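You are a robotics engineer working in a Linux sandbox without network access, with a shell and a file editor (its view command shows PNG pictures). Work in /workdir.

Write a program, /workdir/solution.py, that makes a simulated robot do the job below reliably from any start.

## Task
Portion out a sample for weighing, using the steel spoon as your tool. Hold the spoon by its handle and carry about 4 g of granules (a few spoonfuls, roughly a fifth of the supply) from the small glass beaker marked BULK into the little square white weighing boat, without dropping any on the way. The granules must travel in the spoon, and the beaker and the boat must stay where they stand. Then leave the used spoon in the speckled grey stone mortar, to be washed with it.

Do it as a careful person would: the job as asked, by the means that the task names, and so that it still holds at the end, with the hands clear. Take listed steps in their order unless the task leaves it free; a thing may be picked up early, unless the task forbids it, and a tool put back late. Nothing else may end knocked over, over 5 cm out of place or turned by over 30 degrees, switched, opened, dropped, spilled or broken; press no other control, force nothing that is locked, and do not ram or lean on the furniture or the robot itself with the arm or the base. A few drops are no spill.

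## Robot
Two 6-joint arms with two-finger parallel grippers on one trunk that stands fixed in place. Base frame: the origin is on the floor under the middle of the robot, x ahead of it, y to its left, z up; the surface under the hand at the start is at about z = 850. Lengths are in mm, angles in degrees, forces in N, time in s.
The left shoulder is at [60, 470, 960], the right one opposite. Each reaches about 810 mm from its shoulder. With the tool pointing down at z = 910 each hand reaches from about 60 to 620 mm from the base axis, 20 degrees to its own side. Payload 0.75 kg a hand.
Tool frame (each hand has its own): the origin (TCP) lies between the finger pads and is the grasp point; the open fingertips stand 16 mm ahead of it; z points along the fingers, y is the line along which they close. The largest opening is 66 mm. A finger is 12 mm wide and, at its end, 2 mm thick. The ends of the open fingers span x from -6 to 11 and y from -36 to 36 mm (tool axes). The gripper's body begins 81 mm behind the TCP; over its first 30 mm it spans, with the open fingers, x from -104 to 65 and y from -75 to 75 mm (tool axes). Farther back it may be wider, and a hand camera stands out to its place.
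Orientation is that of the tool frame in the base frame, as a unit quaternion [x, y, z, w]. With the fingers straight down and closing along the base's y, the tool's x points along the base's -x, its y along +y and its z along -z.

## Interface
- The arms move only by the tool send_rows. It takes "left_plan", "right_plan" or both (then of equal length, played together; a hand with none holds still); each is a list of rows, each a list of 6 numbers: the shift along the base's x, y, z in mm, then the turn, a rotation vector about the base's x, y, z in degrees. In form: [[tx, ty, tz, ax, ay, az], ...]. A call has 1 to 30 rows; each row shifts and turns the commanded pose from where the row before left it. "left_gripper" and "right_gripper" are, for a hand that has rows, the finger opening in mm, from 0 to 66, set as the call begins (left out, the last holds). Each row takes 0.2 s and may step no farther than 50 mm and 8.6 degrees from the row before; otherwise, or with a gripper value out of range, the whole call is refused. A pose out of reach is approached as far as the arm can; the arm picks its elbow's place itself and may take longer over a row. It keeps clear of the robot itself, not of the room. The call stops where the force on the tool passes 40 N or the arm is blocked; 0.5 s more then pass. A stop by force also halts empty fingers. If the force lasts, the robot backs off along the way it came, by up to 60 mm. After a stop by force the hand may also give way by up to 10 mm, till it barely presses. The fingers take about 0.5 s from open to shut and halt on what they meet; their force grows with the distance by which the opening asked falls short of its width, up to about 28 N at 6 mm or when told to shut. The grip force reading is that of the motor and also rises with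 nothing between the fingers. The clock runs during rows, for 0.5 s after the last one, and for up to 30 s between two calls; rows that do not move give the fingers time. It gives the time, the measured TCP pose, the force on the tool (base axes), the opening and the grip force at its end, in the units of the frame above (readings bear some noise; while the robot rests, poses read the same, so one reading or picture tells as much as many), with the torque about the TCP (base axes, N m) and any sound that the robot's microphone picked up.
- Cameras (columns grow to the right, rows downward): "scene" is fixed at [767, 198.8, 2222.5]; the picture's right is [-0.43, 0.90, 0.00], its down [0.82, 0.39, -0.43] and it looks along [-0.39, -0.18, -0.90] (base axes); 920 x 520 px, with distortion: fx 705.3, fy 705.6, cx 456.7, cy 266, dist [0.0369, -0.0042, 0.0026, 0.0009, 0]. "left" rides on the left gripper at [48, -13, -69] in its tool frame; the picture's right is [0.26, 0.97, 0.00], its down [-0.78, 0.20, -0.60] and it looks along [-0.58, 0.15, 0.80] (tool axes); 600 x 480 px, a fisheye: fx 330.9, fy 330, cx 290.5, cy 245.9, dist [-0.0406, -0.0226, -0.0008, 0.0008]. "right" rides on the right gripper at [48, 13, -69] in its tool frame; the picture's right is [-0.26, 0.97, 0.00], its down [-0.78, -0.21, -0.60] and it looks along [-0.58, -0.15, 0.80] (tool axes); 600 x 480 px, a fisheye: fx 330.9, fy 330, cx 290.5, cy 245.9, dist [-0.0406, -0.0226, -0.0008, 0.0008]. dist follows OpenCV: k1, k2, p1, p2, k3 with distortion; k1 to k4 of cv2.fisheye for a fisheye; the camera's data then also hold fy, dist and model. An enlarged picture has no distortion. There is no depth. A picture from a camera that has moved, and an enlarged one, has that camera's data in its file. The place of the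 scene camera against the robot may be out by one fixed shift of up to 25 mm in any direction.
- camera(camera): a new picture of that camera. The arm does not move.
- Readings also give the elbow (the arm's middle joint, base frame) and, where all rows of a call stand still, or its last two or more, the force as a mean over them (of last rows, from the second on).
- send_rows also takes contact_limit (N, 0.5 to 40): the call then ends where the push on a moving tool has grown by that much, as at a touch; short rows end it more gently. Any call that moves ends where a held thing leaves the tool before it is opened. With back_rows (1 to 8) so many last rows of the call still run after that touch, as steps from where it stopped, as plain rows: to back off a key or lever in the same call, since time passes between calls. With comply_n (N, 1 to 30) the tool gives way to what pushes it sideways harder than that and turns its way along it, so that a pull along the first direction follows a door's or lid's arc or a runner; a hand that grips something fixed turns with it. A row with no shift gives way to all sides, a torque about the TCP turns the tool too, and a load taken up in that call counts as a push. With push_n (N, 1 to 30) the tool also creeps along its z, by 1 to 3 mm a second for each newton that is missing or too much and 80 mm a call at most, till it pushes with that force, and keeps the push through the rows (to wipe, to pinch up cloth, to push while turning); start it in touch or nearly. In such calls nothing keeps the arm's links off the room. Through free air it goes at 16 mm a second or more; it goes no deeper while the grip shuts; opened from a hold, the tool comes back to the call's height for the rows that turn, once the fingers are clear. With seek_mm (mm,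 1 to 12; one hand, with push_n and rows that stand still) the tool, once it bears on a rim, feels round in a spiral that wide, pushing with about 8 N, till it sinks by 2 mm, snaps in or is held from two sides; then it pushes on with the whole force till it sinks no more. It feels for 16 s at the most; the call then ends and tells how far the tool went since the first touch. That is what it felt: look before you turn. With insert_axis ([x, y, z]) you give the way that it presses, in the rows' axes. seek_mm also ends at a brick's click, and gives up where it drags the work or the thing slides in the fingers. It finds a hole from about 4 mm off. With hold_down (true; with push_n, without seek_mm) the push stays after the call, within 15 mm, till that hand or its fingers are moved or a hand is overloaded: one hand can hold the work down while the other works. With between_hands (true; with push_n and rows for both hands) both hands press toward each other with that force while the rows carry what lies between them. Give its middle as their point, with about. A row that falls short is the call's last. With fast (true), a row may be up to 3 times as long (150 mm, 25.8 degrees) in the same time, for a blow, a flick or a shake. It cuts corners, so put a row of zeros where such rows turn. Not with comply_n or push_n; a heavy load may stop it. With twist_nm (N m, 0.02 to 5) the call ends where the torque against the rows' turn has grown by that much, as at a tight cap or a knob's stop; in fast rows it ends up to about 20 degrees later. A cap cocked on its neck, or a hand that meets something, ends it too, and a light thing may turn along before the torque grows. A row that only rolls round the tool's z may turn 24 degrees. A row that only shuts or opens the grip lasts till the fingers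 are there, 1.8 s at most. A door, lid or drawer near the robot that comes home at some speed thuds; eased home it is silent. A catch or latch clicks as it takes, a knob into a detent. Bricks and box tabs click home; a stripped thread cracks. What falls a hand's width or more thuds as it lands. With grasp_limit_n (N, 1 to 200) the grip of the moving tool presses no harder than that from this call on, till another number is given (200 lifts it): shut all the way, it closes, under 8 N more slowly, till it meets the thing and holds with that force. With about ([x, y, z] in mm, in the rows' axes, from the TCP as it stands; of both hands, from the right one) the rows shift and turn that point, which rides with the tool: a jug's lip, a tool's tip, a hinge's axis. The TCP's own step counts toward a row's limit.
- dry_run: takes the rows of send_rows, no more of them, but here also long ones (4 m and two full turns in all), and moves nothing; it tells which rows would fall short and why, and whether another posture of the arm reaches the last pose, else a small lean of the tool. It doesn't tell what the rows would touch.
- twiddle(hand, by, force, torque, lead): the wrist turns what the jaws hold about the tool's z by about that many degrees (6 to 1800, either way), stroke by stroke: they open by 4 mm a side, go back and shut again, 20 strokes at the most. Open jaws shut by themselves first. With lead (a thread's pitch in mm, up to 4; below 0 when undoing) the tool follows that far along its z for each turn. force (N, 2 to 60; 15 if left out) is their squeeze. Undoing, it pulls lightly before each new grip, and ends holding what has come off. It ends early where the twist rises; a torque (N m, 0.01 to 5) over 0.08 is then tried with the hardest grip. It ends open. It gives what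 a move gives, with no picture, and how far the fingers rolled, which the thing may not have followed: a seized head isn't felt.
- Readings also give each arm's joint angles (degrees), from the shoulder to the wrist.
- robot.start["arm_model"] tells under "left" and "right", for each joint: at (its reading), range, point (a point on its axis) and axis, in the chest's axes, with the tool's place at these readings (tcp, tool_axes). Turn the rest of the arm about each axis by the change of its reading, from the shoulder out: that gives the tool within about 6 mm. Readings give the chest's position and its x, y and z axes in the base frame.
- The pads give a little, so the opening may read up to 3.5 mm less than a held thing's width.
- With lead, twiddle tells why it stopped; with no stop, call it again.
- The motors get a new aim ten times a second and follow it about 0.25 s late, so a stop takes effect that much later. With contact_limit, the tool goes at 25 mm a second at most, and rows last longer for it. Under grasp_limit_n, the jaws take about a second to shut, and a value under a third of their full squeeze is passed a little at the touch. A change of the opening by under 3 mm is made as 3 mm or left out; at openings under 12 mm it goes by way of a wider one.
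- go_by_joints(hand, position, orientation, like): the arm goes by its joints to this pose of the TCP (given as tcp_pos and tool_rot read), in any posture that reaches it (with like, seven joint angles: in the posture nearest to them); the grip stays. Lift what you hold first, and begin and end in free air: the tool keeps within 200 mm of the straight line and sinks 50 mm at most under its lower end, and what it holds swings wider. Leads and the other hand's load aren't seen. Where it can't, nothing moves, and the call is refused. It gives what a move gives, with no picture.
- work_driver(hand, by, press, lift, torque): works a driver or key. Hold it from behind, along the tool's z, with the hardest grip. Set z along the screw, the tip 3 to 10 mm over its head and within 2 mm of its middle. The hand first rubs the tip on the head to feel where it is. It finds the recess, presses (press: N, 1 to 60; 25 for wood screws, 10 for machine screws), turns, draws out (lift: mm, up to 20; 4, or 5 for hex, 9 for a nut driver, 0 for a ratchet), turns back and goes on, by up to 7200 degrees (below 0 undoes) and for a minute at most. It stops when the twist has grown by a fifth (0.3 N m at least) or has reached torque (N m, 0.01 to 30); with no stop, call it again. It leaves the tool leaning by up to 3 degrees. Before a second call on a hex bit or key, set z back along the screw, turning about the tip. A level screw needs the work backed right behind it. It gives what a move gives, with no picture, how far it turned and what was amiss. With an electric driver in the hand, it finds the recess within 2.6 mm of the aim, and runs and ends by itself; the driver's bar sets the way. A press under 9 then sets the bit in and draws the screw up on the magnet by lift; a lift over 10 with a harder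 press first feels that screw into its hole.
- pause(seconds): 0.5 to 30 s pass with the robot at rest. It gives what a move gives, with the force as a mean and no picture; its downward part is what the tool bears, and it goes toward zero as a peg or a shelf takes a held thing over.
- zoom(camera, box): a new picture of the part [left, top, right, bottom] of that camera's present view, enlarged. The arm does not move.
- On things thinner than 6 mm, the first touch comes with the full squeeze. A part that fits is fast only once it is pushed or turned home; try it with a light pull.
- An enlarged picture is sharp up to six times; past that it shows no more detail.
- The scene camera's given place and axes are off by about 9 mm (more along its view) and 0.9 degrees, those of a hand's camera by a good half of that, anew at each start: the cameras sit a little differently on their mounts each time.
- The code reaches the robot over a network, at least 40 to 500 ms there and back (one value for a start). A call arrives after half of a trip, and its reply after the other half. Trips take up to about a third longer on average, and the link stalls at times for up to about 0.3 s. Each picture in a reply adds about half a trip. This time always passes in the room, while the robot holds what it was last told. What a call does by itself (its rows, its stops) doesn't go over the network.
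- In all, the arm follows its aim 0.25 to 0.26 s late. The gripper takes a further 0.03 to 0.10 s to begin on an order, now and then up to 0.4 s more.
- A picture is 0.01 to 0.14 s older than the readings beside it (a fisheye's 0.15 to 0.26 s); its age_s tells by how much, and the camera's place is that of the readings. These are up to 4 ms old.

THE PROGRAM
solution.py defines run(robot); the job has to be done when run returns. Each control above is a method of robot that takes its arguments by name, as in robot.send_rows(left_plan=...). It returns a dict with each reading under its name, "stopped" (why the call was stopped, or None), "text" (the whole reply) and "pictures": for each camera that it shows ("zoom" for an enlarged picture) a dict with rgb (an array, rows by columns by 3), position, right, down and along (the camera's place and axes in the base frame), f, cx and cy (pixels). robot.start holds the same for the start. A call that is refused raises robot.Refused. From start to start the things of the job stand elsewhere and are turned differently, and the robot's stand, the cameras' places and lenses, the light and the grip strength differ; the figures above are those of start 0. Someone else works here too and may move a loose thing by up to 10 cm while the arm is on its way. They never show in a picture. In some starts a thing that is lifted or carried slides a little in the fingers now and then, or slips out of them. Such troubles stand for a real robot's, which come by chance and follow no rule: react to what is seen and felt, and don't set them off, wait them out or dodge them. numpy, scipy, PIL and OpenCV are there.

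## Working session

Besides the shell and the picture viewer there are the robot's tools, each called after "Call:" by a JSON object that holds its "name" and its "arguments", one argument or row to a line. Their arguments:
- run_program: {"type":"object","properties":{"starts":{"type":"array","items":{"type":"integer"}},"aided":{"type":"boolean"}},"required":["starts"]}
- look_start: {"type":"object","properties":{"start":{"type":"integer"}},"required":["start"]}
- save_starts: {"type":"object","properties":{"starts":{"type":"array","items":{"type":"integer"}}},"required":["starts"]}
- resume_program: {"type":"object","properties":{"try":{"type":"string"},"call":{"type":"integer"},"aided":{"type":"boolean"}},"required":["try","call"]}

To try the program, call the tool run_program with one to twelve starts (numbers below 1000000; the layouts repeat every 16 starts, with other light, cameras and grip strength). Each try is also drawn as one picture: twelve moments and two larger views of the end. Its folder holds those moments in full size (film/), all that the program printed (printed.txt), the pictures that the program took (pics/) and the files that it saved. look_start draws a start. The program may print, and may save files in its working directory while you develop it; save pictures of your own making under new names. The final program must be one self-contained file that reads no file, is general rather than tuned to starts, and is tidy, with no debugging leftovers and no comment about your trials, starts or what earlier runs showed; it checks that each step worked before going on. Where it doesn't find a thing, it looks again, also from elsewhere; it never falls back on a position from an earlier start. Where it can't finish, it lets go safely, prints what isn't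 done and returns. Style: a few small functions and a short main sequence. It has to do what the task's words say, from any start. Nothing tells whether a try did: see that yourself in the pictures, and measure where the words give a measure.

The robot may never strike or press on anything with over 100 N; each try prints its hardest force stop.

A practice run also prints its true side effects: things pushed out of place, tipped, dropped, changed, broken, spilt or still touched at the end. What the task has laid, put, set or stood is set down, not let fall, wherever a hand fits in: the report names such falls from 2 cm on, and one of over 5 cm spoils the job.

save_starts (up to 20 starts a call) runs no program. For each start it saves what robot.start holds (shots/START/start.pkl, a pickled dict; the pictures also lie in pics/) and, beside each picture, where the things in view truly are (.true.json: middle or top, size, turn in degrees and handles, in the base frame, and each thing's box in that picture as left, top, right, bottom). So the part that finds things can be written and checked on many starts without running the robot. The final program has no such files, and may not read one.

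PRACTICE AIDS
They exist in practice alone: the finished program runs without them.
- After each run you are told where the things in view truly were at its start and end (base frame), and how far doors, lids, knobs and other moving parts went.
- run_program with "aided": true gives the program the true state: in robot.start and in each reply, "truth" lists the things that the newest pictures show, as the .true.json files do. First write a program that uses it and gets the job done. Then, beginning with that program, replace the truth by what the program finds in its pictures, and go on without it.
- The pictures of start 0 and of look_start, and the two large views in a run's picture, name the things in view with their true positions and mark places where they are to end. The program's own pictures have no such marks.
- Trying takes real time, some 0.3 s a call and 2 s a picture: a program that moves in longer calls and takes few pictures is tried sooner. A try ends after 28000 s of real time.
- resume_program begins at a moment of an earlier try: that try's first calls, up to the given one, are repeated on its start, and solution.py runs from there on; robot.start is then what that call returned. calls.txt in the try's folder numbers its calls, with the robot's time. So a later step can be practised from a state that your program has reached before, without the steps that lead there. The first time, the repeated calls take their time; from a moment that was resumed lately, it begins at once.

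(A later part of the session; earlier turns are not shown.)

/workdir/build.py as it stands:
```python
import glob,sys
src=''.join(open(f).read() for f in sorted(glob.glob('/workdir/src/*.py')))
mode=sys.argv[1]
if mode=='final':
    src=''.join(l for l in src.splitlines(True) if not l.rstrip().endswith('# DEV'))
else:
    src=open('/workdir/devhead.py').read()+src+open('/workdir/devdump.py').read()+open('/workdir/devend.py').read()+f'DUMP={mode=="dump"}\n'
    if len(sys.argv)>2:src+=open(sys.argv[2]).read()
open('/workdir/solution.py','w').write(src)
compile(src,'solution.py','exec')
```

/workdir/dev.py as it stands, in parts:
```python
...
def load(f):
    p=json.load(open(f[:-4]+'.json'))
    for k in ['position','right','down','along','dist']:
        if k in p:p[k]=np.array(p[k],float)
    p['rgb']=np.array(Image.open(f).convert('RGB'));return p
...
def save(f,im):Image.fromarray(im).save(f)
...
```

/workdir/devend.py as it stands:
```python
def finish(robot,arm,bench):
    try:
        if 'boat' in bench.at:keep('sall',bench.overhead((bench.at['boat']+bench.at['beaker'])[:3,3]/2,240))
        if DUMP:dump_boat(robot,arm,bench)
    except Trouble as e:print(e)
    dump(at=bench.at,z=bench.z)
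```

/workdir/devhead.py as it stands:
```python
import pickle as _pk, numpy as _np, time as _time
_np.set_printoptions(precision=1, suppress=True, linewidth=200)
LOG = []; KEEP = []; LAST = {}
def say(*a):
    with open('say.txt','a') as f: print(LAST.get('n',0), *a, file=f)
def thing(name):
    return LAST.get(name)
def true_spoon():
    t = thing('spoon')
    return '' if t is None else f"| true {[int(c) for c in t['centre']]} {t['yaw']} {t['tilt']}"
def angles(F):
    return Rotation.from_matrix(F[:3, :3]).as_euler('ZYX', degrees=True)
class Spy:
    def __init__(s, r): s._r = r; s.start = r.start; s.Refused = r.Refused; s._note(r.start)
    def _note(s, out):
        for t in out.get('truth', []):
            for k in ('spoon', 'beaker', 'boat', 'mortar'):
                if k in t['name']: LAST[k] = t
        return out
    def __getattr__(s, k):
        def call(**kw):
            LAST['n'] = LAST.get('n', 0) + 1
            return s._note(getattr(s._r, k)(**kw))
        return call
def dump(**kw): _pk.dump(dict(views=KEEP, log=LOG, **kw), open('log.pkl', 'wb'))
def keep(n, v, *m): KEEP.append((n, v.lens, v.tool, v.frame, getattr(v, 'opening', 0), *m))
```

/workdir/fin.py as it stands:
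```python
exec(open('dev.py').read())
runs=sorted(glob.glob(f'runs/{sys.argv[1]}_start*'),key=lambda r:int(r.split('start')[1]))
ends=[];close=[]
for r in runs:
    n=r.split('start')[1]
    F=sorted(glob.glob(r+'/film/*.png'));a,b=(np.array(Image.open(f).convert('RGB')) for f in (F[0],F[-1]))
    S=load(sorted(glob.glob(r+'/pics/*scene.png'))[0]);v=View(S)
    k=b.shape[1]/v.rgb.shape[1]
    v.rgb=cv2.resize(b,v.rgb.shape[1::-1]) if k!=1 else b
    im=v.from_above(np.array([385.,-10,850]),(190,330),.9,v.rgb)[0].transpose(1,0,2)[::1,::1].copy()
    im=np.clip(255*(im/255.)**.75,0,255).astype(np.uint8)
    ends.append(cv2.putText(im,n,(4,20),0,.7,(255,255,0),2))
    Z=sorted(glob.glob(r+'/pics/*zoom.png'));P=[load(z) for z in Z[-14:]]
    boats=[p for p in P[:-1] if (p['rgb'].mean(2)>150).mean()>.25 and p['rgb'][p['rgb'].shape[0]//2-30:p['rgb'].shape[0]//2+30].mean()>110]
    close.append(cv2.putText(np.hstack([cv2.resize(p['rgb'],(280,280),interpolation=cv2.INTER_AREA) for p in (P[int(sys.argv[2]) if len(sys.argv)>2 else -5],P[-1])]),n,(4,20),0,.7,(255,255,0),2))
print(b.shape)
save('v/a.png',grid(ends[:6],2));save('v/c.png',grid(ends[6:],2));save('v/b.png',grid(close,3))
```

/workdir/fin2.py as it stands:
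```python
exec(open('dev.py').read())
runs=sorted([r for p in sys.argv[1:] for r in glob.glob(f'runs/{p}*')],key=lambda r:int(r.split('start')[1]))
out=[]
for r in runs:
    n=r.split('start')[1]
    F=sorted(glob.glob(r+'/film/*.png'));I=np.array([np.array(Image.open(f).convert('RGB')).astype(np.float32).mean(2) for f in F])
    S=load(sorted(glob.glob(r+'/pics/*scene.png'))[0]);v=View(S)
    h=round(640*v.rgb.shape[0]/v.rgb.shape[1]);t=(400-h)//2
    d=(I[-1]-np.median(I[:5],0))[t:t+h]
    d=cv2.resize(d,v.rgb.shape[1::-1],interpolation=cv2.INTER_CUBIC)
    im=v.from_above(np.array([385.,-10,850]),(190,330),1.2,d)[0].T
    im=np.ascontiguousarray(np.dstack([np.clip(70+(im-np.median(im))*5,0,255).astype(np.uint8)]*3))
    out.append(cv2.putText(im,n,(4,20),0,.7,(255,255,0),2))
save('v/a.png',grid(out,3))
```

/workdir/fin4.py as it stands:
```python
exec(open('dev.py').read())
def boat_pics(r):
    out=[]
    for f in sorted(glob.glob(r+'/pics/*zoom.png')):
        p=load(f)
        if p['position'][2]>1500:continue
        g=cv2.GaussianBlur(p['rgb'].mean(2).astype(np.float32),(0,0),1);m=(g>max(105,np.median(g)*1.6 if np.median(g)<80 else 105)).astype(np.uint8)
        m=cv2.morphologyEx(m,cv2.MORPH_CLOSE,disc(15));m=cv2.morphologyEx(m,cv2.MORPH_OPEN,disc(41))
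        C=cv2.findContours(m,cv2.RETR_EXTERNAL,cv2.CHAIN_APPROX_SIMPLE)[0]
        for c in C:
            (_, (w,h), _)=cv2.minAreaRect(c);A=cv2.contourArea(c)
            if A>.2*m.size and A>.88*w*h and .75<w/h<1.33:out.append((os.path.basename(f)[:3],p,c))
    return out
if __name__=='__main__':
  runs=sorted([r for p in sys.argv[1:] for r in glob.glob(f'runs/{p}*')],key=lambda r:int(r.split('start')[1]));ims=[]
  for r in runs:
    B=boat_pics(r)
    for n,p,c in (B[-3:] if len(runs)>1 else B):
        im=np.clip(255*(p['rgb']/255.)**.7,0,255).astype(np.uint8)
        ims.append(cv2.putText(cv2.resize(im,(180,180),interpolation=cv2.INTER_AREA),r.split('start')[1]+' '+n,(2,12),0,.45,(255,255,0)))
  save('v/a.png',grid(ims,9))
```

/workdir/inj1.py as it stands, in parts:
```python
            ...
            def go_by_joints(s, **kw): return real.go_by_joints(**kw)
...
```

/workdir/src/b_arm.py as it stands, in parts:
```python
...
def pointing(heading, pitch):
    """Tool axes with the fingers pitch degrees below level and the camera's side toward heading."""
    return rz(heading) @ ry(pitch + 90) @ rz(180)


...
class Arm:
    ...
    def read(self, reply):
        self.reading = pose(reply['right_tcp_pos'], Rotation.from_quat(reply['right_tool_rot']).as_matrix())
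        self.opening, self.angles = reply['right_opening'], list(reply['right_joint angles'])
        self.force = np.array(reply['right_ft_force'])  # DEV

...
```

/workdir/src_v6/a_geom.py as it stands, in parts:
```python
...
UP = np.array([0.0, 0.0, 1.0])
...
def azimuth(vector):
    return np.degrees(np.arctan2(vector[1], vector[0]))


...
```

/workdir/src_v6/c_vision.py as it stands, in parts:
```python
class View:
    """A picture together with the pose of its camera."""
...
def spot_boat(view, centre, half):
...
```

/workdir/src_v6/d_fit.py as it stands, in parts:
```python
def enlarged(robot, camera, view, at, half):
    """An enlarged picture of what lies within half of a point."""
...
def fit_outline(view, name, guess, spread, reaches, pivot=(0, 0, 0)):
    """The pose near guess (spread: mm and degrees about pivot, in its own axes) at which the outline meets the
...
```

Call:
{"name": "run_program", "arguments": {
  "starts": [251,252,253,254,256,257,258,259,260,261,262,263]
}}

```text
start 251: the program ran to its end; ended at 405 s after 192 calls; force stops 0; side effects: none; picture: runs/087_start251/film.png
truly, at the start (base frame, mm): sampling spoon middle [365.0, -379.0, 857.0], turned -18.0 degrees; beaker middle [358.0, -254.0, 886.0], turned 171.0 degrees; weighing boat middle [333.0, -99.0, 858.0], turned -135.0 degrees; mortar middle [464.0, 145.0, 895.0], turned -178.0 degrees; blister pouch middle [629.0, 520.0, 854.0], turned -96.0 degrees; bench towel middle [421.0, 698.0, 851.0], its own corners [[300.0, 849.0, 852.0], [309.0, 551.0, 852.0], [532.0, 552.0, 851.0], [524.0, 848.0, 851.0]], 100% lying open; blister pouch middle [629.0, 630.0, 854.0], turned -91.0 degrees; granulate jar cap middle [598.0, -500.0, 927.0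], turned -96.0 degrees; granulate jar middle [598.0, -500.0, 891.0], turned -96.0 degrees; blister pouch middle [629.0, 740.0, 854.0], turned -86.0 degrees
truly, at the end (base frame, mm): sampling spoon middle [480.0, 121.0, 923.0], turned 111.0 degrees; beaker middle [355.0, -253.0, 886.0], turned 173.0 degrees; weighing boat middle [338.0, -104.0, 858.0], turned -132.0 degrees; mortar middle [464.0, 145.0, 895.0], turned -178.0 degrees; bench towel middle [421.0, 698.0, 851.0], its own corners [[300.0, 849.0, 852.0], [309.0, 551.0, 852.0], [532.0, 552.0, 851.0], [524.0, 848.0, 851.0]], 100% lying open; granulate jar cap middle [598.0, -500.0, 927.0], turned -96.0 degrees; blister pouch middle [629.0, 520.0, 854.0], turned -96.0 degrees; blister pouch middle [629.0, 630.0, 854.0], turned -91.0 degrees; granulate jar middle [598.0, -500.0, 891.0], turned -96.0 degrees
truly, parts that move: prep bench fourth drawer slides from 0 (shut) to 380 (open) mm: 0 at the start, 0 to 0 on the way, 0 at the end
the boat holds about 0.0 g
the boat holds about 1.2 g
the boat holds about 2.3 g
the boat holds about 3.1 g
the boat holds about 4.0 g

start 252: the program ran to its end; ended at 537 s after 231 calls; force stops 0; side effects: none; picture: runs/087_start252/film.png
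truly, at the start (base frame, mm): sampling spoon middle [381.0, -347.0, 857.0], turned 167.0 degrees; beaker middle [331.0, -251.0, 886.0], turned -83.0 degrees; weighing boat middle [379.0, -38.0, 858.0], turned -69.0 degrees; mortar middle [410.0, 92.0, 895.0], turned 1.0 degrees; granulate jar cap middle [548.0, -500.0, 927.0], turned -96.0 degrees; blister pouch middle [579.0, 520.0, 854.0], turned -96.0 degrees; granulate jar middle [548.0, -500.0, 891.0], turned -96.0 degrees; bench towel middle [371.0, 698.0, 851.0], its own corners [[250.0, 849.0, 852.0], [259.0, 551.0, 852.0], [482.0, 552.0, 851.0], [474.0, 848.0, 851.0]], 100% lying open; blister pouch middle [579.0, 630.0, 854.0], turned -91.0 degrees; test sieve middle [667.0, -400.0, 867.0], turned -90.0 degrees; blister pouch middle [579.0, 740.0, 854.0], turned -86.0 degrees; test sieve middle [667.0, -270.0, 867.0], turned -90.0 degrees
truly, at the end (base frame, mm): sampling spoon middle [431.0, 76.0, 922.0], turned 134.0 degrees; beaker middle [330.0, -251.0, 886.0], turned -80.0 degrees; weighing boat middle [379.0, -38.0, 858.0], turned -69.0 degrees; mortar middle [410.0, 92.0, 895.0], turned 1.0 degrees; bench towel middle [371.0, 698.0, 851.0], its own corners [[250.0, 849.0, 852.0], [259.0, 551.0, 852.0], [482.0, 552.0, 851.0], [474.0, 848.0, 851.0]], 100% lying open; granulate jar cap middle [548.0, -500.0, 927.0], turned -96.0 degrees; granulate jar middle [548.0, -500.0, 891.0], turned -96.0 degrees; blister pouch middle [579.0, 520.0, 854.0], turned -96.0 degrees; blister pouch middle [579.0, 630.0, 854.0], turned -91.0 degrees; release card middle [518.0, -720.0, 851.0], turned -86.0 degrees; blister pouch middle [579.0, 740.0, 854.0], turned -86.0 degrees
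truly, parts that move: prep bench fourth drawer slides from 0 (shut) to 380 (open) mm: 0 at the start, 0 to 0 on the way, 0 at the end
the boat holds about 0.0 g
the boat holds about 1.3 g
the boat holds about 2.3 g
the boat holds about 2.7 g
the boat holds about 3.3 g
the boat holds about 3.7 g

start 253: the program ran to its end; ended at 499 s after 231 calls; force stops 0; side effects: none; picture: runs/087_start253/film.png
truly, at the start (base frame, mm): sampling spoon middle [314.0, -372.0, 857.0], turned -3.0 degrees; beaker middle [385.0, -235.0, 886.0], turned -160.0 degrees; weighing boat middle [348.0, -4.0, 858.0], turned -105.0 degrees; mortar middle [320.0, 231.0, 895.0], turned -139.0 degrees; blister pouch middle [578.0, 520.0, 854.0], turned -96.0 degrees; bench towel middle [371.0, 698.0, 851.0], its own corners [[250.0, 849.0, 852.0], [258.0, 551.0, 852.0], [482.0, 552.0, 851.0], [473.0, 849.0, 851.0]], 100% lying open; blister pouch middle [578.0, 630.0, 854.0], turned -91.0 degrees; blister pouch middle [578.0, 740.0, 854.0], turned -86.0 degrees; granulate jar cap middle [548.0, -500.0, 927.0], turned -96.0 degrees
truly, at the end (base frame, mm): sampling spoon middle [343.0, 214.0, 922.0], turned 114.0 degrees; beaker middle [383.0, -233.0, 886.0], turned -159.0 degrees; weighing boat middle [348.0, -4.0, 858.0], turned -105.0 degrees; mortar middle [320.0, 231.0, 895.0], turned -139.0 degrees; bench towel middle [371.0, 698.0, 851.0], its own corners [[250.0, 849.0, 852.0], [258.0, 551.0, 852.0], [482.0, 552.0, 851.0], [473.0, 849.0, 851.0]], 100% lying open; blister pouch middle [578.0, 520.0, 854.0], turned -96.0 degrees; blister pouch middle [578.0, 630.0, 854.0], turned -91.0 degrees; granulate jar middle [548.0, -500.0, 891.0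], turned -96.0 degrees; release card middle [518.0, -720.0, 851.0], turned -86.0 degrees; blister pouch middle [578.0, 740.0, 854.0], turned -86.0 degrees
truly, parts that move: prep bench fourth drawer slides from 0 (shut) to 380 (open) mm: 0 at the start, 0 to 0 on the way, 0 at the end
the boat holds about 0.0 g
the boat holds about 1.4 g
the boat holds about 2.7 g
the boat holds about 3.2 g
the boat holds about 3.9 g

start 254: the program ran to its end; ended at 601 s after 276 calls; force stops 0; side effects: none; picture: runs/087_start254/film.png
truly, at the start (base frame, mm): sampling spoon middle [391.0, -313.0, 857.0], turned 135.0 degrees; beaker middle [251.0, -85.0, 886.0], turned 162.0 degrees; weighing boat middle [361.0, -31.0, 858.0], turned 33.0 degrees; mortar middle [275.0, 129.0, 895.0], turned 74.0 degrees; blister pouch middle [528.0, 570.0, 854.0], turned -96.0 degrees; blister pouch middle [528.0, 680.0, 854.0], turned -91.0 degrees; granulate jar cap middle [498.0, -450.0, 927.0], turned -96.0 degrees; bench towel middle [321.0, 748.0, 851.0], its own corners [[200.0, 899.0, 852.0], [208.0, 601.0, 852.0], [432.0, 602.0, 851.0], [423.0, 899.0, 851.0]], 100% lying open; granulate jar middle [498.0, -450.0, 891.0], turned -96.0 degrees; foam stopper middle [718.0, 570.0, 869.0]; pestle middle [668.0, 280.0, 869.0], turned -80.0 degrees; blister pouch middle [528.0, 790.0, 854.0], turned -86.0 degrees; test sieve middle [648.0, -220.0, 867.0], turned -90.0 degrees; test sieve middle [648.0, -90.0, 867.0], turned -90.0 degrees; foam stopper middle [718.0, 640.0, 869.0]
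truly, at the end (base frame, mm): sampling spoon middle [293.0, 115.0, 921.0], turned 133.0 degrees; beaker middle [249.0, -80.0, 886.0], turned 162.0 degrees; weighing boat middle [361.0, -32.0, 858.0], turned 33.0 degrees; mortar middle [275.0, 129.0, 895.0], turned 74.0 degrees; bench towel middle [321.0, 748.0, 851.0], its own corners [[200.0, 899.0, 852.0], [208.0, 601.0, 852.0], [432.0, 602.0, 851.0], [423.0, 899.0, 851.0]], 100% lying open; granulate jar cap middle [498.0, -450.0, 927.0], turned -96.0 degrees; blister pouch middle [528.0, 570.0, 854.0], turned -96.0 degrees; granulate jar middle [498.0, -450.0, 891.0], turned -96.0 degrees; release card middle [468.0, -670.0, 851.0], turned -86.0 degrees; blister pouch middle [528.0, 680.0, 854.0], turned -91.0 degrees; blister pouch middle [528.0, 790.0, 854.0], turned -86.0 degrees; marker pen middle [368.0, -870.0, 859.0], turned -60.0 degrees
truly, parts that move: prep bench fourth drawer slides from 0 (shut) to 380 (open) mm: 0 at the start, 0 to 0 on the way, 0 at the end; prep bench third top drawer slides from 0 (shut) to 380 (open) mm: 0 at the start, 0 to 0 on the way, 0 at the end
the boat holds about 0.0 g
the boat holds about 1.4 g
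the boat holds about 2.5 g
the boat holds about 2.9 g
the boat holds about 3.0 g
the boat holds about 3.6 g
the boat holds about 3.9 g

start 256: the program ran to its end; ended at 463 s after 197 calls; force stops 0; side effects: none; picture: runs/087_start256/film.png
truly, at the start (base frame, mm): sampling spoon middle [358.0, -390.0, 857.0], turned 176.0 degrees; beaker middle [429.0, -215.0, 886.0], turned -27.0 degrees; weighing boat middle [374.0, -35.0, 858.0], turned 178.0 degrees; mortar middle [368.0, 181.0, 895.0], turned -114.0 degrees; bench towel middle [371.0, 698.0, 851.0], its own corners [[250.0, 849.0, 852.0], [259.0, 551.0, 852.0], [482.0, 552.0, 851.0], [474.0, 848.0, 851.0]], 100% lying open; blister pouch middle [579.0, 520.0, 854.0], turned -96.0 degrees; blister pouch middle [579.0, 630.0, 854.0], turned -91.0 degrees
truly, at the end (base frame, mm): sampling spoon middle [385.0, 158.0, 923.0], turned 119.0 degrees; beaker middle [430.0, -218.0, 886.0], turned -27.0 degrees; weighing boat middle [374.0, -35.0, 858.0], turned 178.0 degrees; mortar middle [368.0, 181.0, 895.0], turned -114.0 degrees; bench towel middle [371.0, 698.0, 851.0], its own corners [[250.0, 849.0, 852.0], [259.0, 551.0, 852.0], [482.0, 552.0, 851.0], [474.0, 848.0, 851.0]], 100% lying open; blister pouch middle [579.0, 520.0, 854.0], turned -96.0 degrees; blister pouch middle [579.0, 630.0, 854.0], turned -91.0 degrees; granulate jar middle [548.0, -500.0, 891.0], turned -96.0 degrees; release card middle [518.0, -720.0, 851.0], turned -86.0 degrees; blister pouch middle [579.0, 740.0, 854.0], turned -86.0 degrees
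truly, parts that move: prep bench fourth drawer slides from 0 (shut) to 380 (open) mm: 0 at the start, 0 to 0 on the way, 0 at the end; prep bench third top drawer slides from 0 (shut) to 380 (open) mm: 0 at the start, 0 to 0 on the way, 0 at the end
the boat holds about 0.0 g
the boat holds about 1.3 g
the boat holds about 2.3 g
the boat holds about 3.3 g
the boat holds about 4.0 g

start 257: the program ran to its end; ended at 415 s after 221 calls; force stops 0; side effects: none; picture: runs/087_start257/film.png
truly, at the start (base frame, mm): sampling spoon middle [345.0, -227.0, 857.0], turned -76.0 degrees; beaker middle [406.0, -67.0, 886.0], turned -26.0 degrees; weighing boat middle [291.0, 24.0, 858.0], turned -179.0 degrees; mortar middle [310.0, 231.0, 895.0], turned -164.0 degrees; granulate jar cap middle [548.0, -400.0, 927.0], turned -96.0 degrees
truly, at the end (base frame, mm): sampling spoon middle [328.0, 205.0, 924.0], turned 111.0 degrees; beaker middle [403.0, -65.0, 886.0], turned -21.0 degrees; weighing boat middle [291.0, 24.0, 858.0], turned -179.0 degrees; mortar middle [310.0, 231.0, 895.0], turned -164.0 degrees; bench towel middle [371.0, 798.0, 851.0], its own corners [[250.0, 949.0, 852.0], [258.0, 651.0, 852.0], [482.0, 652.0, 851.0], [473.0, 949.0, 851.0]], 100% lying open; blister pouch middle [578.0, 620.0, 854.0], turned -96.0 degrees; granulate jar cap middle [548.0, -400.0, 927.0], turned -96.0 degrees; release card middle [518.0, -620.0, 851.0], turned -86.0 degrees; marker pen middle [418.0, -820.0, 859.0], turned -60.0 degrees; granulate jar middle [548.0, -400.0, 891.0], turned -96.0 degrees; blister pouch middle [578.0, 730.0, 854.0], turned -91.0 degrees
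truly, parts that move: prep bench fourth drawer slides from 0 (shut) to 380 (open) mm: 0 at the start, 0 to 0 on the way, 0 at the end
the boat holds about 0.0 g
the boat holds about 1.9 g
the boat holds about 2.7 g
the boat holds about 3.7 g

start 258: the program ran to its end; ended at 569 s after 227 calls; force stops 0; side effects: none; picture: runs/087_start258/film.png
truly, at the start (base frame, mm): sampling spoon middle [407.0, -250.0, 857.0], turned -123.0 degrees; beaker middle [244.0, -156.0, 886.0], turned -32.0 degrees; weighing boat middle [387.0, -2.0, 858.0], turned 160.0 degrees; mortar middle [267.0, 246.0, 895.0], turned -171.0 degrees; granulate jar cap middle [498.0, -450.0, 927.0], turned -96.0 degrees; granulate jar middle [498.0, -450.0, 891.0], turned -96.0 degrees
truly, at the end (base frame, mm): sampling spoon middle [292.0, 236.0, 923.0], turned 142.0 degrees; beaker middle [243.0, -154.0, 886.0], turned -32.0 degrees; weighing boat middle [387.0, -2.0, 858.0], turned 160.0 degrees; mortar middle [267.0, 246.0, 895.0], turned -171.0 degrees; granulate jar cap middle [498.0, -450.0, 927.0], turned -96.0 degrees; bench towel middle [321.0, 748.0, 851.0], its own corners [[200.0, 899.0, 852.0], [208.0, 601.0, 852.0], [432.0, 602.0, 851.0], [423.0, 899.0, 851.0]], 100% lying open; blister pouch middle [528.0, 570.0, 854.0], turned -96.0 degrees; granulate jar middle [498.0, -450.0, 891.0], turned -96.0 degrees; release card middle [468.0, -670.0, 851.0], turned -86.0 degrees; blister pouch middle [528.0, 680.0, 854.0], turned -91.0 degrees; blister pouch middle [528.0, 790.0, 854.0], turned -86.0 degrees
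truly, parts that move: prep bench fourth drawer slides from 0 (shut) to 380 (open) mm: 0 at the start, 0 to 0 on the way, 0 at the end
the boat holds about 0.0 g
the boat holds about 0.9 g
the boat holds about 1.6 g
the boat holds about 2.5 g
the boat holds about 3.4 g
the boat holds about 3.7 g

start 259: the program ran to its end; ended at 451 s after 195 calls; force stops 0; side effects: none; picture: runs/087_start259/film.png
truly, at the start (base frame, mm): sampling spoon middle [282.0, -270.0, 857.0], turned 113.0 degrees; beaker middle [294.0, -87.0, 886.0], turned -141.0 degrees; weighing boat middle [404.0, 27.0, 858.0], turned -18.0 degrees; mortar middle [413.0, 256.0, 895.0], turned -80.0 degrees; granulate jar cap middle [548.0, -350.0, 927.0], turned -96.0 degrees; granulate jar middle [548.0, -350.0, 891.0], turned -96.0 degrees
truly, at the end (base frame, mm): sampling spoon middle [401.0, 216.0, 933.0], turned 71.0 degrees; beaker middle [293.0, -86.0, 886.0], turned -140.0 degrees; weighing boat middle [404.0, 27.0, 858.0], turned -18.0 degrees; mortar middle [413.0, 256.0, 895.0], turned -80.0 degrees; marker pen middle [418.0, -770.0, 859.0], turned -60.0 degrees; release card middle [518.0, -570.0, 851.0], turned -86.0 degrees; blister pouch middle [578.0, 670.0, 854.0], turned -96.0 degrees; bench towel middle [371.0, 848.0, 851.0], its own corners [[250.0, 999.0, 852.0], [258.0, 701.0, 852.0], [482.0, 702.0, 851.0], [473.0, 999.0, 851.0]], 100% lying open; granulate jar cap middle [548.0, -350.0, 927.0], turned -96.0 degrees; blister pouch middle [578.0, 780.0, 854.0], turned -91.0 degrees; granulate jar middle [548.0, -350.0, 891.0], turned -96.0 degrees
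the boat holds about 0.0 g
the boat holds about 1.5 g
the boat holds about 2.6 g
the boat holds about 3.3 g
the boat holds about 4.0 g

start 260: the program ran to its end; ended at 528 s after 221 calls; force stops 0; side effects: none; picture: runs/087_start260/film.png
truly, at the start (base frame, mm): sampling spoon middle [353.0, -270.0, 857.0], turned -110.0 degrees; beaker middle [398.0, -120.0, 886.0], turned 49.0 degrees; weighing boat middle [431.0, 67.0, 858.0], turned 102.0 degrees; mortar middle [353.0, 249.0, 895.0], turned 60.0 degrees; granulate jar cap middle [548.0, -350.0, 927.0], turned -96.0 degrees; granulate jar middle [548.0, -350.0, 891.0], turned -96.0 degrees
truly, at the end (base frame, mm): sampling spoon middle [337.0, 212.0, 929.0], turned 61.0 degrees; beaker middle [399.0, -120.0, 886.0], turned 43.0 degrees; weighing boat middle [432.0, 66.0, 858.0], turned 101.0 degrees; mortar middle [353.0, 249.0, 895.0], turned 60.0 degrees; marker pen middle [418.0, -770.0, 859.0], turned -60.0 degrees; release card middle [518.0, -570.0, 851.0], turned -86.0 degrees; blister pouch middle [578.0, 670.0, 854.0], turned -96.0 degrees; bench towel middle [371.0, 848.0, 851.0], its own corners [[250.0, 999.0, 852.0], [258.0, 701.0, 852.0], [482.0, 702.0, 851.0], [473.0, 999.0, 851.0]], 100% lying open; granulate jar cap middle [548.0, -350.0, 927.0], turned -96.0 degrees; granulate jar middle [548.0, -350.0, 891.0], turned -96.0 degrees; blister pouch middle [578.0, 780.0, 854.0], turned -91.0 degrees
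truly, parts that move: prep bench fourth drawer slides from 0 (shut) to 380 (open) mm: 0 at the start, 0 to 0 on the way, 0 at the end
the boat holds about 0.0 g
the boat holds about 1.0 g
the boat holds about 2.1 g
the boat holds about 3.0 g
the boat holds about 3.9 g

start 261: the program ran to its end; ended at 490 s after 191 calls; force stops 0; side effects: none; picture: runs/087_start261/film.png
truly, at the start (base frame, mm): sampling spoon middle [394.0, -388.0, 857.0], turned -53.0 degrees; beaker middle [455.0, -244.0, 886.0], turned -120.0 degrees; weighing boat middle [342.0, -161.0, 858.0], turned -73.0 degrees; mortar middle [428.0, 158.0, 895.0], turned 131.0 degrees; blister pouch middle [578.0, 520.0, 854.0], turned -96.0 degrees; bench towel middle [371.0, 698.0, 851.0], its own corners [[250.0, 849.0, 852.0], [258.0, 551.0, 852.0], [482.0, 552.0, 851.0], [473.0, 849.0, 851.0]], 100% lying open; blister pouch middle [578.0, 630.0, 854.0], turned -91.0 degrees; granulate jar cap middle [548.0, -500.0, 927.0], turned -96.0 degrees; granulate jar middle [548.0, -500.0, 891.0], turned -96.0 degrees; blister pouch middle [578.0, 740.0, 854.0], turned -86.0 degrees
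truly, at the end (base frame, mm): sampling spoon middle [443.0, 135.0, 923.0], turned 112.0 degrees; beaker middle [454.0, -243.0, 886.0], turned -121.0 degrees; weighing boat middle [342.0, -161.0, 858.0], turned -73.0 degrees; mortar middle [428.0, 158.0, 895.0], turned 131.0 degrees; bench towel middle [371.0, 698.0, 851.0], its own corners [[250.0, 849.0, 852.0], [258.0, 551.0, 852.0], [482.0, 552.0, 851.0], [473.0, 849.0, 851.0]], 100% lying open; granulate jar cap middle [548.0, -500.0, 927.0], turned -96.0 degrees; granulate jar middle [548.0, -500.0, 891.0], turned -96.0 degrees; blister pouch middle [578.0, 520.0, 854.0], turned -96.0 degrees; blister pouch middle [578.0, 630.0, 854.0], turned -91.0 degrees; release card middle [518.0, -720.0, 851.0], turned -86.0 degrees; blister pouch middle [578.0, 740.0, 854.0], turned -86.0 degrees
the boat holds about 0.0 g
the boat holds about 1.2 g
the boat holds about 2.4 g
the boat holds about 3.2 g
the boat holds about 3.9 g

start 262: the program ran to its end; ended at 429 s after 219 calls; force stops 0; side effects: none; picture: runs/087_start262/film.png
truly, at the start (base frame, mm): sampling spoon middle [323.0, -188.0, 857.0], turned -88.0 degrees; beaker middle [430.0, -141.0, 886.0], turned -179.0 degrees; weighing boat middle [341.0, -57.0, 858.0], turned 114.0 degrees; mortar middle [375.0, 126.0, 895.0], turned 1.0 degrees; blister pouch middle [579.0, 570.0, 854.0], turned -96.0 degrees; blister pouch middle [579.0, 680.0, 854.0], turned -91.0 degrees; bench towel middle [371.0, 748.0, 851.0], its own corners [[250.0, 899.0, 852.0], [259.0, 601.0, 852.0], [482.0, 602.0, 851.0], [474.0, 898.0, 851.0]], 100% lying open; granulate jar cap middle [548.0, -450.0, 927.0], turned -96.0 degrees; granulate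 jar middle [548.0, -450.0, 891.0], turned -96.0 degrees
truly, at the end (base frame, mm): sampling spoon middle [395.0, 112.0, 922.0], turned 134.0 degrees; beaker middle [430.0, -135.0, 886.0], turned -178.0 degrees; weighing boat middle [341.0, -57.0, 858.0], turned 114.0 degrees; mortar middle [375.0, 126.0, 895.0], turned 1.0 degrees; bench towel middle [371.0, 748.0, 851.0], its own corners [[250.0, 899.0, 852.0], [259.0, 601.0, 852.0], [482.0, 602.0, 851.0], [474.0, 898.0, 851.0]], 100% lying open; granulate jar cap middle [548.0, -450.0, 927.0], turned -96.0 degrees; blister pouch middle [579.0, 570.0, 854.0], turned -96.0 degrees; granulate jar middle [548.0, -450.0, 891.0], turned -96.0 degrees; release card middle [518.0, -670.0, 851.0], turned -86.0 degrees; blister pouch middle [579.0, 680.0, 854.0], turned -91.0 degrees; blister pouch middle [579.0, 790.0, 854.0], turned -86.0 degrees
truly, parts that move: prep bench fourth drawer slides from 0 (shut) to 380 (open) mm: 0 at the start, 0 to 0 on the way, 0 at the end; prep bench third top drawer slides from 0 (shut) to 380 (open) mm: 0 at the start, 0 to 0 on the way, 0 at the end; prep bench fifth drawer slides from 0 (shut) to 380 (open) mm: 0 at the start, 0 to 0 on the way, 0 at the end
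the boat holds about 0.0 g
the boat holds about 1.3 g
the boat holds about 2.6 g
the boat holds about 3.5 g
the boat holds about 4.2 g

start 263: the program ran to its end; ended at 442 s after 223 calls; force stops 1, the hardest at 40 N; side effects: none; picture: runs/087_start263/film.png
truly, at the start (base frame, mm): sampling spoon middle [278.0, -333.0, 857.0], turned -6.0 degrees; beaker middle [393.0, -137.0, 886.0], turned -102.0 degrees; weighing boat middle [242.0, -46.0, 858.0], turned -128.0 degrees; mortar middle [261.0, 124.0, 895.0], turned 8.0 degrees; granulate jar cap middle [498.0, -400.0, 927.0], turned -96.0 degrees; granulate jar middle [498.0, -400.0, 891.0], turned -96.0 degrees
truly, at the end (base frame, mm): sampling spoon middle [285.0, 114.0, 922.0], turned 153.0 degrees; beaker middle [390.0, -131.0, 886.0], turned -101.0 degrees; weighing boat middle [242.0, -46.0, 858.0], turned -128.0 degrees; mortar middle [261.0, 124.0, 895.0], turned 8.0 degrees; granulate jar cap middle [498.0, -400.0, 927.0], turned -96.0 degrees; release card middle [468.0, -620.0, 851.0], turned -86.0 degrees; bench towel middle [321.0, 798.0, 851.0], its own corners [[200.0, 949.0, 852.0], [208.0, 651.0, 852.0], [432.0, 652.0, 851.0], [423.0, 949.0, 851.0]], 100% lying open; granulate jar middle [498.0, -400.0, 891.0], turned -96.0 degrees; blister pouch middle [528.0, 730.0, 854.0], turned -91.0 degrees; rubber stamp middle [618.0, -570.0, 889.0], turned -90.0 degrees; blister pouch middle [528.0, 840.0, 854.0], turned -86.0 degrees
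truly, parts that move: prep bench fourth drawer slides from 0 (shut) to 380 (open) mm: 0 at the start, 0 to 0 on the way, 0 at the end; prep bench third top drawer slides from 0 (shut) to 380 (open) mm: 0 at the start, 0 to 0 on the way, 0 at the end; prep bench fifth drawer slides from 0 (shut) to 380 (open) mm: 0 at the start, 0 to 0 on the way, 0 at the end
the boat holds about 0.0 g
the boat holds about 1.3 g
the boat holds about 2.3 g
the boat holds about 3.1 g
the boat holds about 3.8 g
```

```bash
cd /workdir && python fin.py 087 && python fin4.py 087 && cp v/a.png v/c.png && python fin2.py 087; python - <<'E'
from PIL import Image
for f,w in (('a',1400),('b',1260)):
    im=Image.open(f'/workdir/v/{f}.png');im.resize((w,im.height*w//im.width),Image.LANCZOS).save(f'/workdir/v/{f}.png')
E
```

```text
(400, 640, 3)
```

View /workdir/v/a.png

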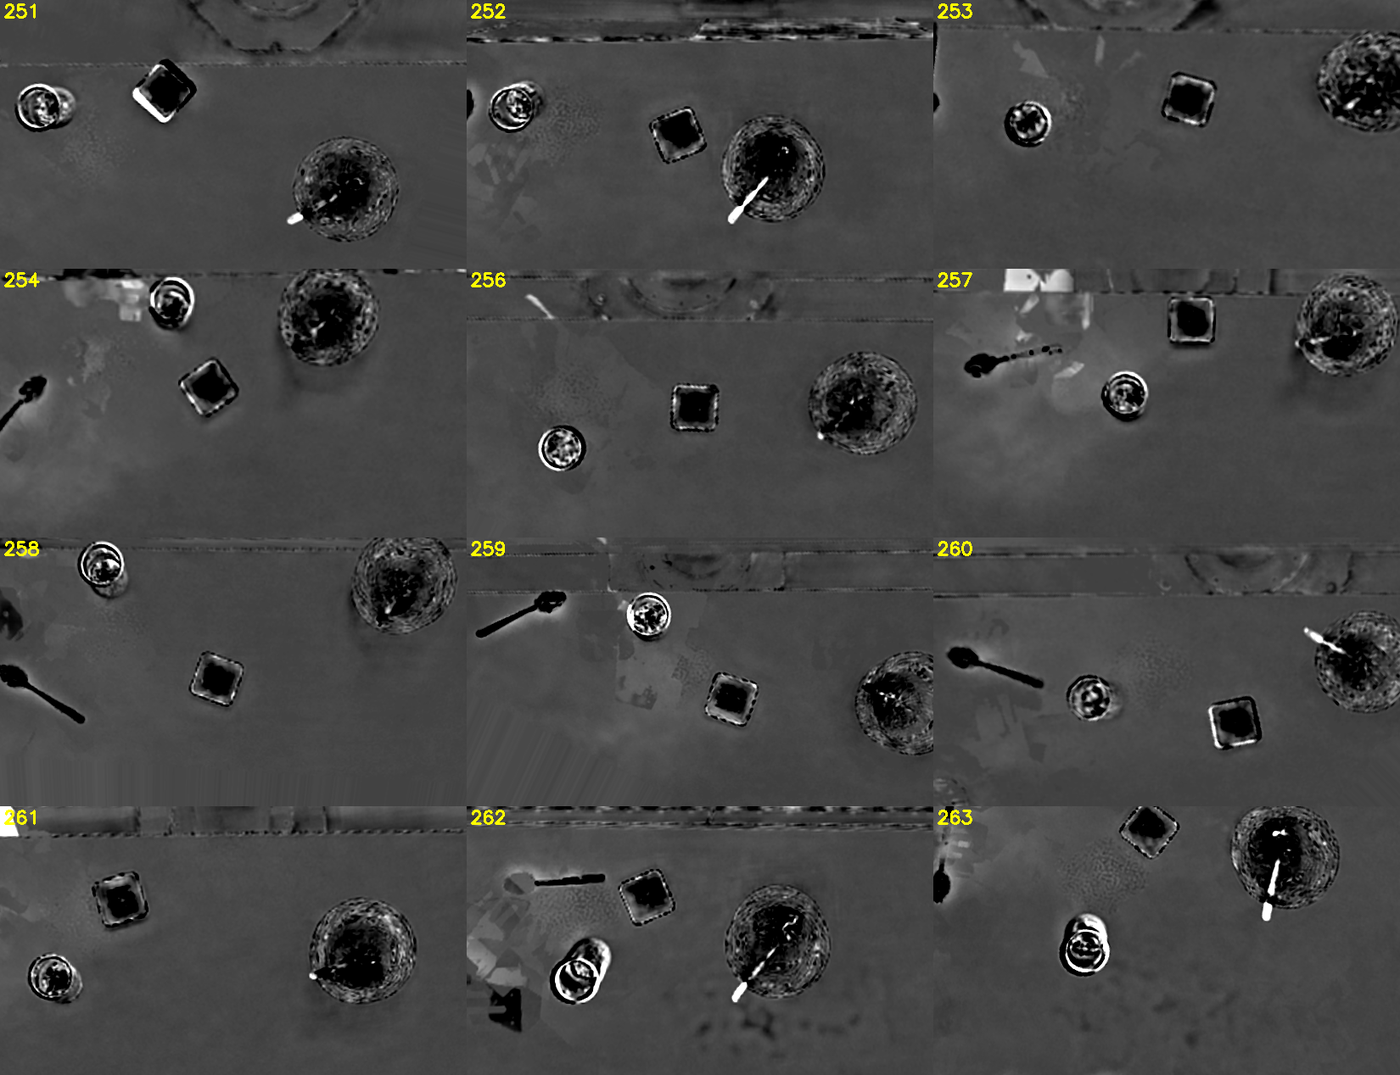

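View /workdir/v/b.png

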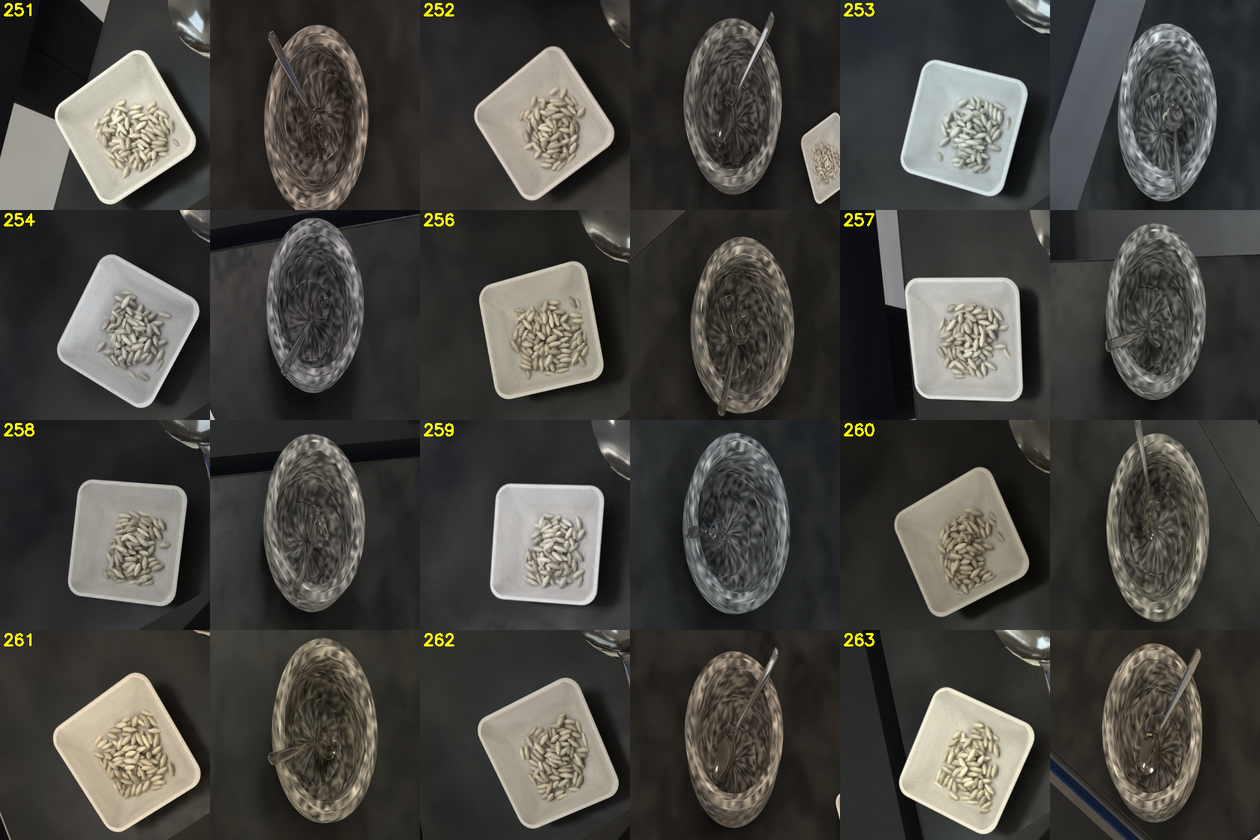

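View /workdir/v/c.png

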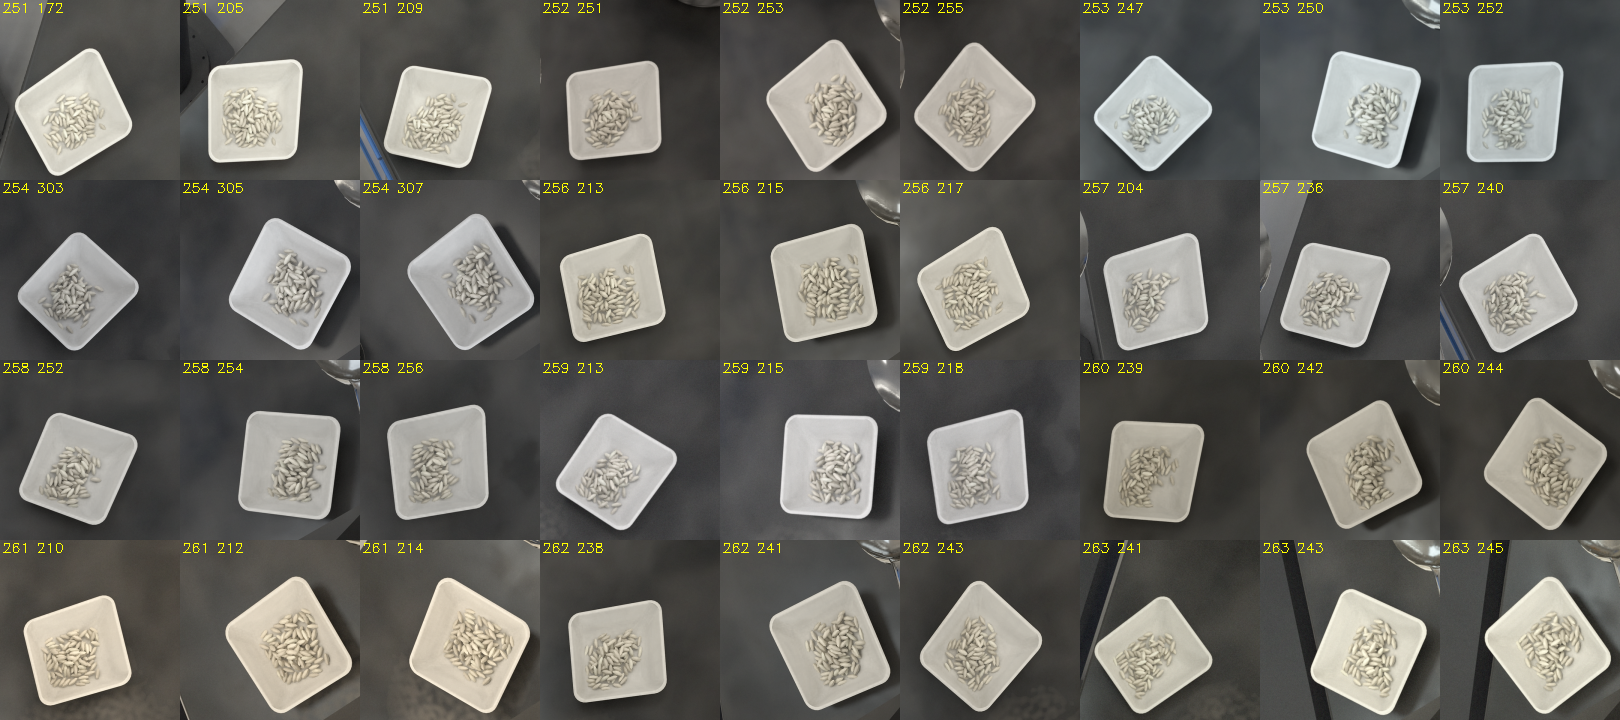

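```bash
cd /workdir && cat > t36.py <<'E'
exec(open('dev.py').read())
r='runs/'+sys.argv[1];B=np.array([float(sys.argv[2]),float(sys.argv[3]),866.])
C=[l.split() for l in open(r+'/calls.txt')];zi=[c for c in C if c[3:]==['zoom']]
Z=sorted(glob.glob(r+'/pics/*zoom.png'))
for z,c in zip(Z,zi):
    p=load(z)
    if p['position'][2]>1500:continue
    v=View(p);s,f,_=spot_boat(v,B,35)
    if s<1:continue
    f,sh=fit_outline(v,'boat',f,[6,6,10,3,3,5],(8,5,3,1.5,1))
    if sh>.7:print(os.path.basename(z)[:3],c[0],c[1],'eye',p['position'].round(),f[:3,3].round(1),round(azimuth(f[:3,0])%90,1),round(sh,2))
E
python t36.py 087_start251 333 -99; grep -n -i -B4 -A3 "stop\|go_by" runs/087_start263/calls.txt | tail -14
```

```text
031 25 52.8 eye [ 423. -111. 1045.] [328.  -99.1 862.3] 45.5 0.96
034 27 55.3 eye [ 312. -159. 1060.] [328.3 -97.1 862.3] 45.5 0.99
036 29 58.0 eye [ 396. -186. 1034.] [329.4 -94.2 862. ] 45.4 1.0
085 69 131.6 eye [ 385. -169. 1045.] [329.1 -97.2 864.2] 45.5 0.86
087 70 132.1 eye [ 385. -169. 1045.] [329.1 -97.1 863.9] 45.4 0.83
097 78 156.5 eye [ 434. -145. 1033.] [328.4 -97.1 863.2] 45.5 1.0
099 80 159.0 eye [ 329. -162. 1056.] [328.7 -98.3 863.1] 45.5 0.99
101 82 162.3 eye [ 418.  -67. 1044.] [ 329.3 -102.4  862.6] 45.6 1.0
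102 83 162.6 eye [ 418.  -67. 1044.] [ 329.4 -102.4  862.9] 45.7 1.0
123 100 201.0 eye [ 348. -184. 1048.] [329.4 -94.1 862.7] 45.2 0.78
124 101 201.5 eye [ 349. -184. 1048.] [329.5 -93.9 862.4] 45.3 0.76
134 109 225.4 eye [ 286. -176. 1046.] [329.9 -93.6 862.3] 45.3 1.0
136 111 227.9 eye [ 419. -169. 1034.] [328.9 -95.4 862.8] 45.4 1.0
139 113 230.9 eye [ 423.  -87. 1045.] [ 328.4 -100.7  862.6] 45.6 0.99
140 114 231.2 eye [ 423.  -87. 1045.] [ 328.7 -100.6  863.3] 45.6 0.97
159 131 268.9 eye [ 360. -184. 1047.] [329.2 -95.  863.3] 45.4 0.79
160 132 269.5 eye [ 361. -184. 1047.] [329.2 -94.9 862.9] 45.3 0.78
169 140 293.0 eye [ 418. -168. 1032.] [ 333.8 -100.1  862.8] 49.1 1.0
172 142 295.5 eye [ 311. -160. 1056.] [ 333.3 -102.   862.4] 49.3 0.99
174 144 298.6 eye [ 424.  -87. 1045.] [ 333.2 -105.6  862.7] 49.4 1.0
175 145 299.0 eye [ 424.  -87. 1045.] [ 333.3 -105.5  863.1] 49.4 0.99
177 147 303.7 eye [ 398. -343. 1046.] [333.1 -96.9 867.9] 49.1 0.81
178 148 303.9 eye [ 398. -343. 1046.] [333.4 -97.7 868.5] 49.4 0.87
195 163 337.4 eye [ 406. -180. 1048.] [ 333.9 -101.4  865. ] 49.3 0.86
196 164 337.9 eye [ 406. -180. 1048.] [ 333.9 -101.5  864.6] 49.3 0.86
205 172 362.4 eye [ 351. -167. 1060.] [ 333.2 -104.2  863.3] 49.3 0.99
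207 174 364.7 eye [ 446. -124. 1034.] [ 333.3 -103.9  863.3] 49.3 1.0
209 176 368.6 eye [ 272. -164. 1043.] [335.4 -98.9 860.5] 49.1 0.99
210 177 368.9 eye [ 272. -164. 1043.] [335.  -99.7 862.4] 49.1 1.0
1:1 2.4 s go_by_joints
2:2 4.4 s go_by_joints
3-3 4.4 s camera
4-4 11.3 s send_rows
5-5 13.5 s send_rows
--
71-71 112.8 s send_rows
72-72 113.7 s send_rows
73-73 114.5 s send_rows
74-74 115.3 s send_rows
75:75 116.0 s go_by_joints
76-76 117.6 s send_rows
77-77 118.8 s send_rows
78-78 120.3 s send_rows
```

```bash
cd /workdir && sed -n 129,140p runs/087_start251/calls.txt; sed -n 62,84p runs/087_start263/calls.txt | tr '\n' ';'; cat > exp17.py <<'E'
def run(robot):
    B=np.array([333.,-99,860.])
    print([(t['name'],t['centre'],t['yaw'],t['tilt']) for t in robot.camera(camera='right')['truth'] if 'boat' in t['name'] or 'spoon' in t['name']])
    robot.zoom(camera='right',box=[130,20,470,360])
    for at,head,pitch in (((300,70,930),-85,15),):
        axes=pointing(head,pitch)
        try:
            robot.go_by_joints(hand='left',position=[at[0],at[1],1080],orientation=Rotation.from_matrix(axes).as_quat().tolist())
            robot.go_by_joints(hand='left',position=[at[0],at[1],970],orientation=Rotation.from_matrix(axes).as_quat().tolist())
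            v=View(robot.camera(camera='left')['pictures']['left'])
            enlarged(robot,'left',v,B+UP*15,65)
        except robot.Refused as e:print(e)
E
python build.py dev exp17.py
```

```text
129 263.0 s zoom
130 268.9 s send_rows
131 268.9 s zoom
132 269.5 s zoom
133 272.1 s send_rows
134 273.5 s send_rows
135 280.1 s send_rows
136 282.0 s send_rows
137 285.0 s send_rows
138 291.0 s send_rows
139 293.0 s send_rows
140 293.0 s zoom
62 104.0 s camera;63 104.3 s zoom;64 105.4 s send_rows;65 106.6 s send_rows;66 107.8 s send_rows;67 108.9 s send_rows;68 110.1 s send_rows;69 111.1 s send_rows;70 111.9 s send_rows;71 112.8 s send_rows;72 113.7 s send_rows;73 114.5 s send_rows;74 115.3 s send_rows;75 116.0 s go_by_joints;76 117.6 s send_rows;77 118.8 s send_rows;78 120.3 s send_rows;79 120.4 s zoom;80 128.6 s send_rows;81 130.2 s send_rows;82 130.2 s zoom;83 130.4 s zoom;84 134.8 s send_rows;
```

Call:
{"name": "resume_program", "arguments": {
  "try": "087_start251",
  "call": 134,
  "aided": true
}}

```text
start 251: the program ran to its end; ended at 278 s after 6 calls; force stops 0; side effects: scoop is still touched; picture: runs/088_start251/film.png
truly, at the start (base frame, mm): sampling spoon middle [365.0, -379.0, 857.0], turned -18.0 degrees; beaker middle [358.0, -254.0, 886.0], turned 171.0 degrees; weighing boat middle [333.0, -99.0, 858.0], turned -135.0 degrees; mortar middle [464.0, 145.0, 895.0], turned -178.0 degrees; blister pouch middle [629.0, 520.0, 854.0], turned -96.0 degrees; bench towel middle [421.0, 698.0, 851.0], its own corners [[300.0, 849.0, 852.0], [309.0, 551.0, 852.0], [532.0, 552.0, 851.0], [524.0, 848.0, 851.0]], 100% lying open; blister pouch middle [629.0, 630.0, 854.0], turned -91.0 degrees; granulate jar cap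 middle [598.0, -500.0, 927.0], turned -96.0 degrees; granulate jar middle [598.0, -500.0, 891.0], turned -96.0 degrees; blister pouch middle [629.0, 740.0, 854.0], turned -86.0 degrees
truly, at the end (base frame, mm): sampling spoon middle [349.0, -164.0, 888.0], turned 101.0 degrees; beaker middle [356.0, -254.0, 886.0], turned 173.0 degrees; weighing boat middle [335.0, -101.0, 863.0], turned -135.0 degrees; mortar middle [464.0, 145.0, 895.0], turned -178.0 degrees; granulate jar cap middle [598.0, -500.0, 927.0], turned -96.0 degrees; granulate jar middle [598.0, -500.0, 891.0], turned -96.0 degrees; test sieve middle [778.0, -258.0, 867.0], turned -90.0 degrees; funnel middle [778.0, -88.0, 912.0], turned -90.0 degrees
[('sampling spoon', [349.0, -164.0, 889.0], 101.0, 27), ('weighing boat', [335.0, -101.0, 863.0], -135.0, 13)]
```

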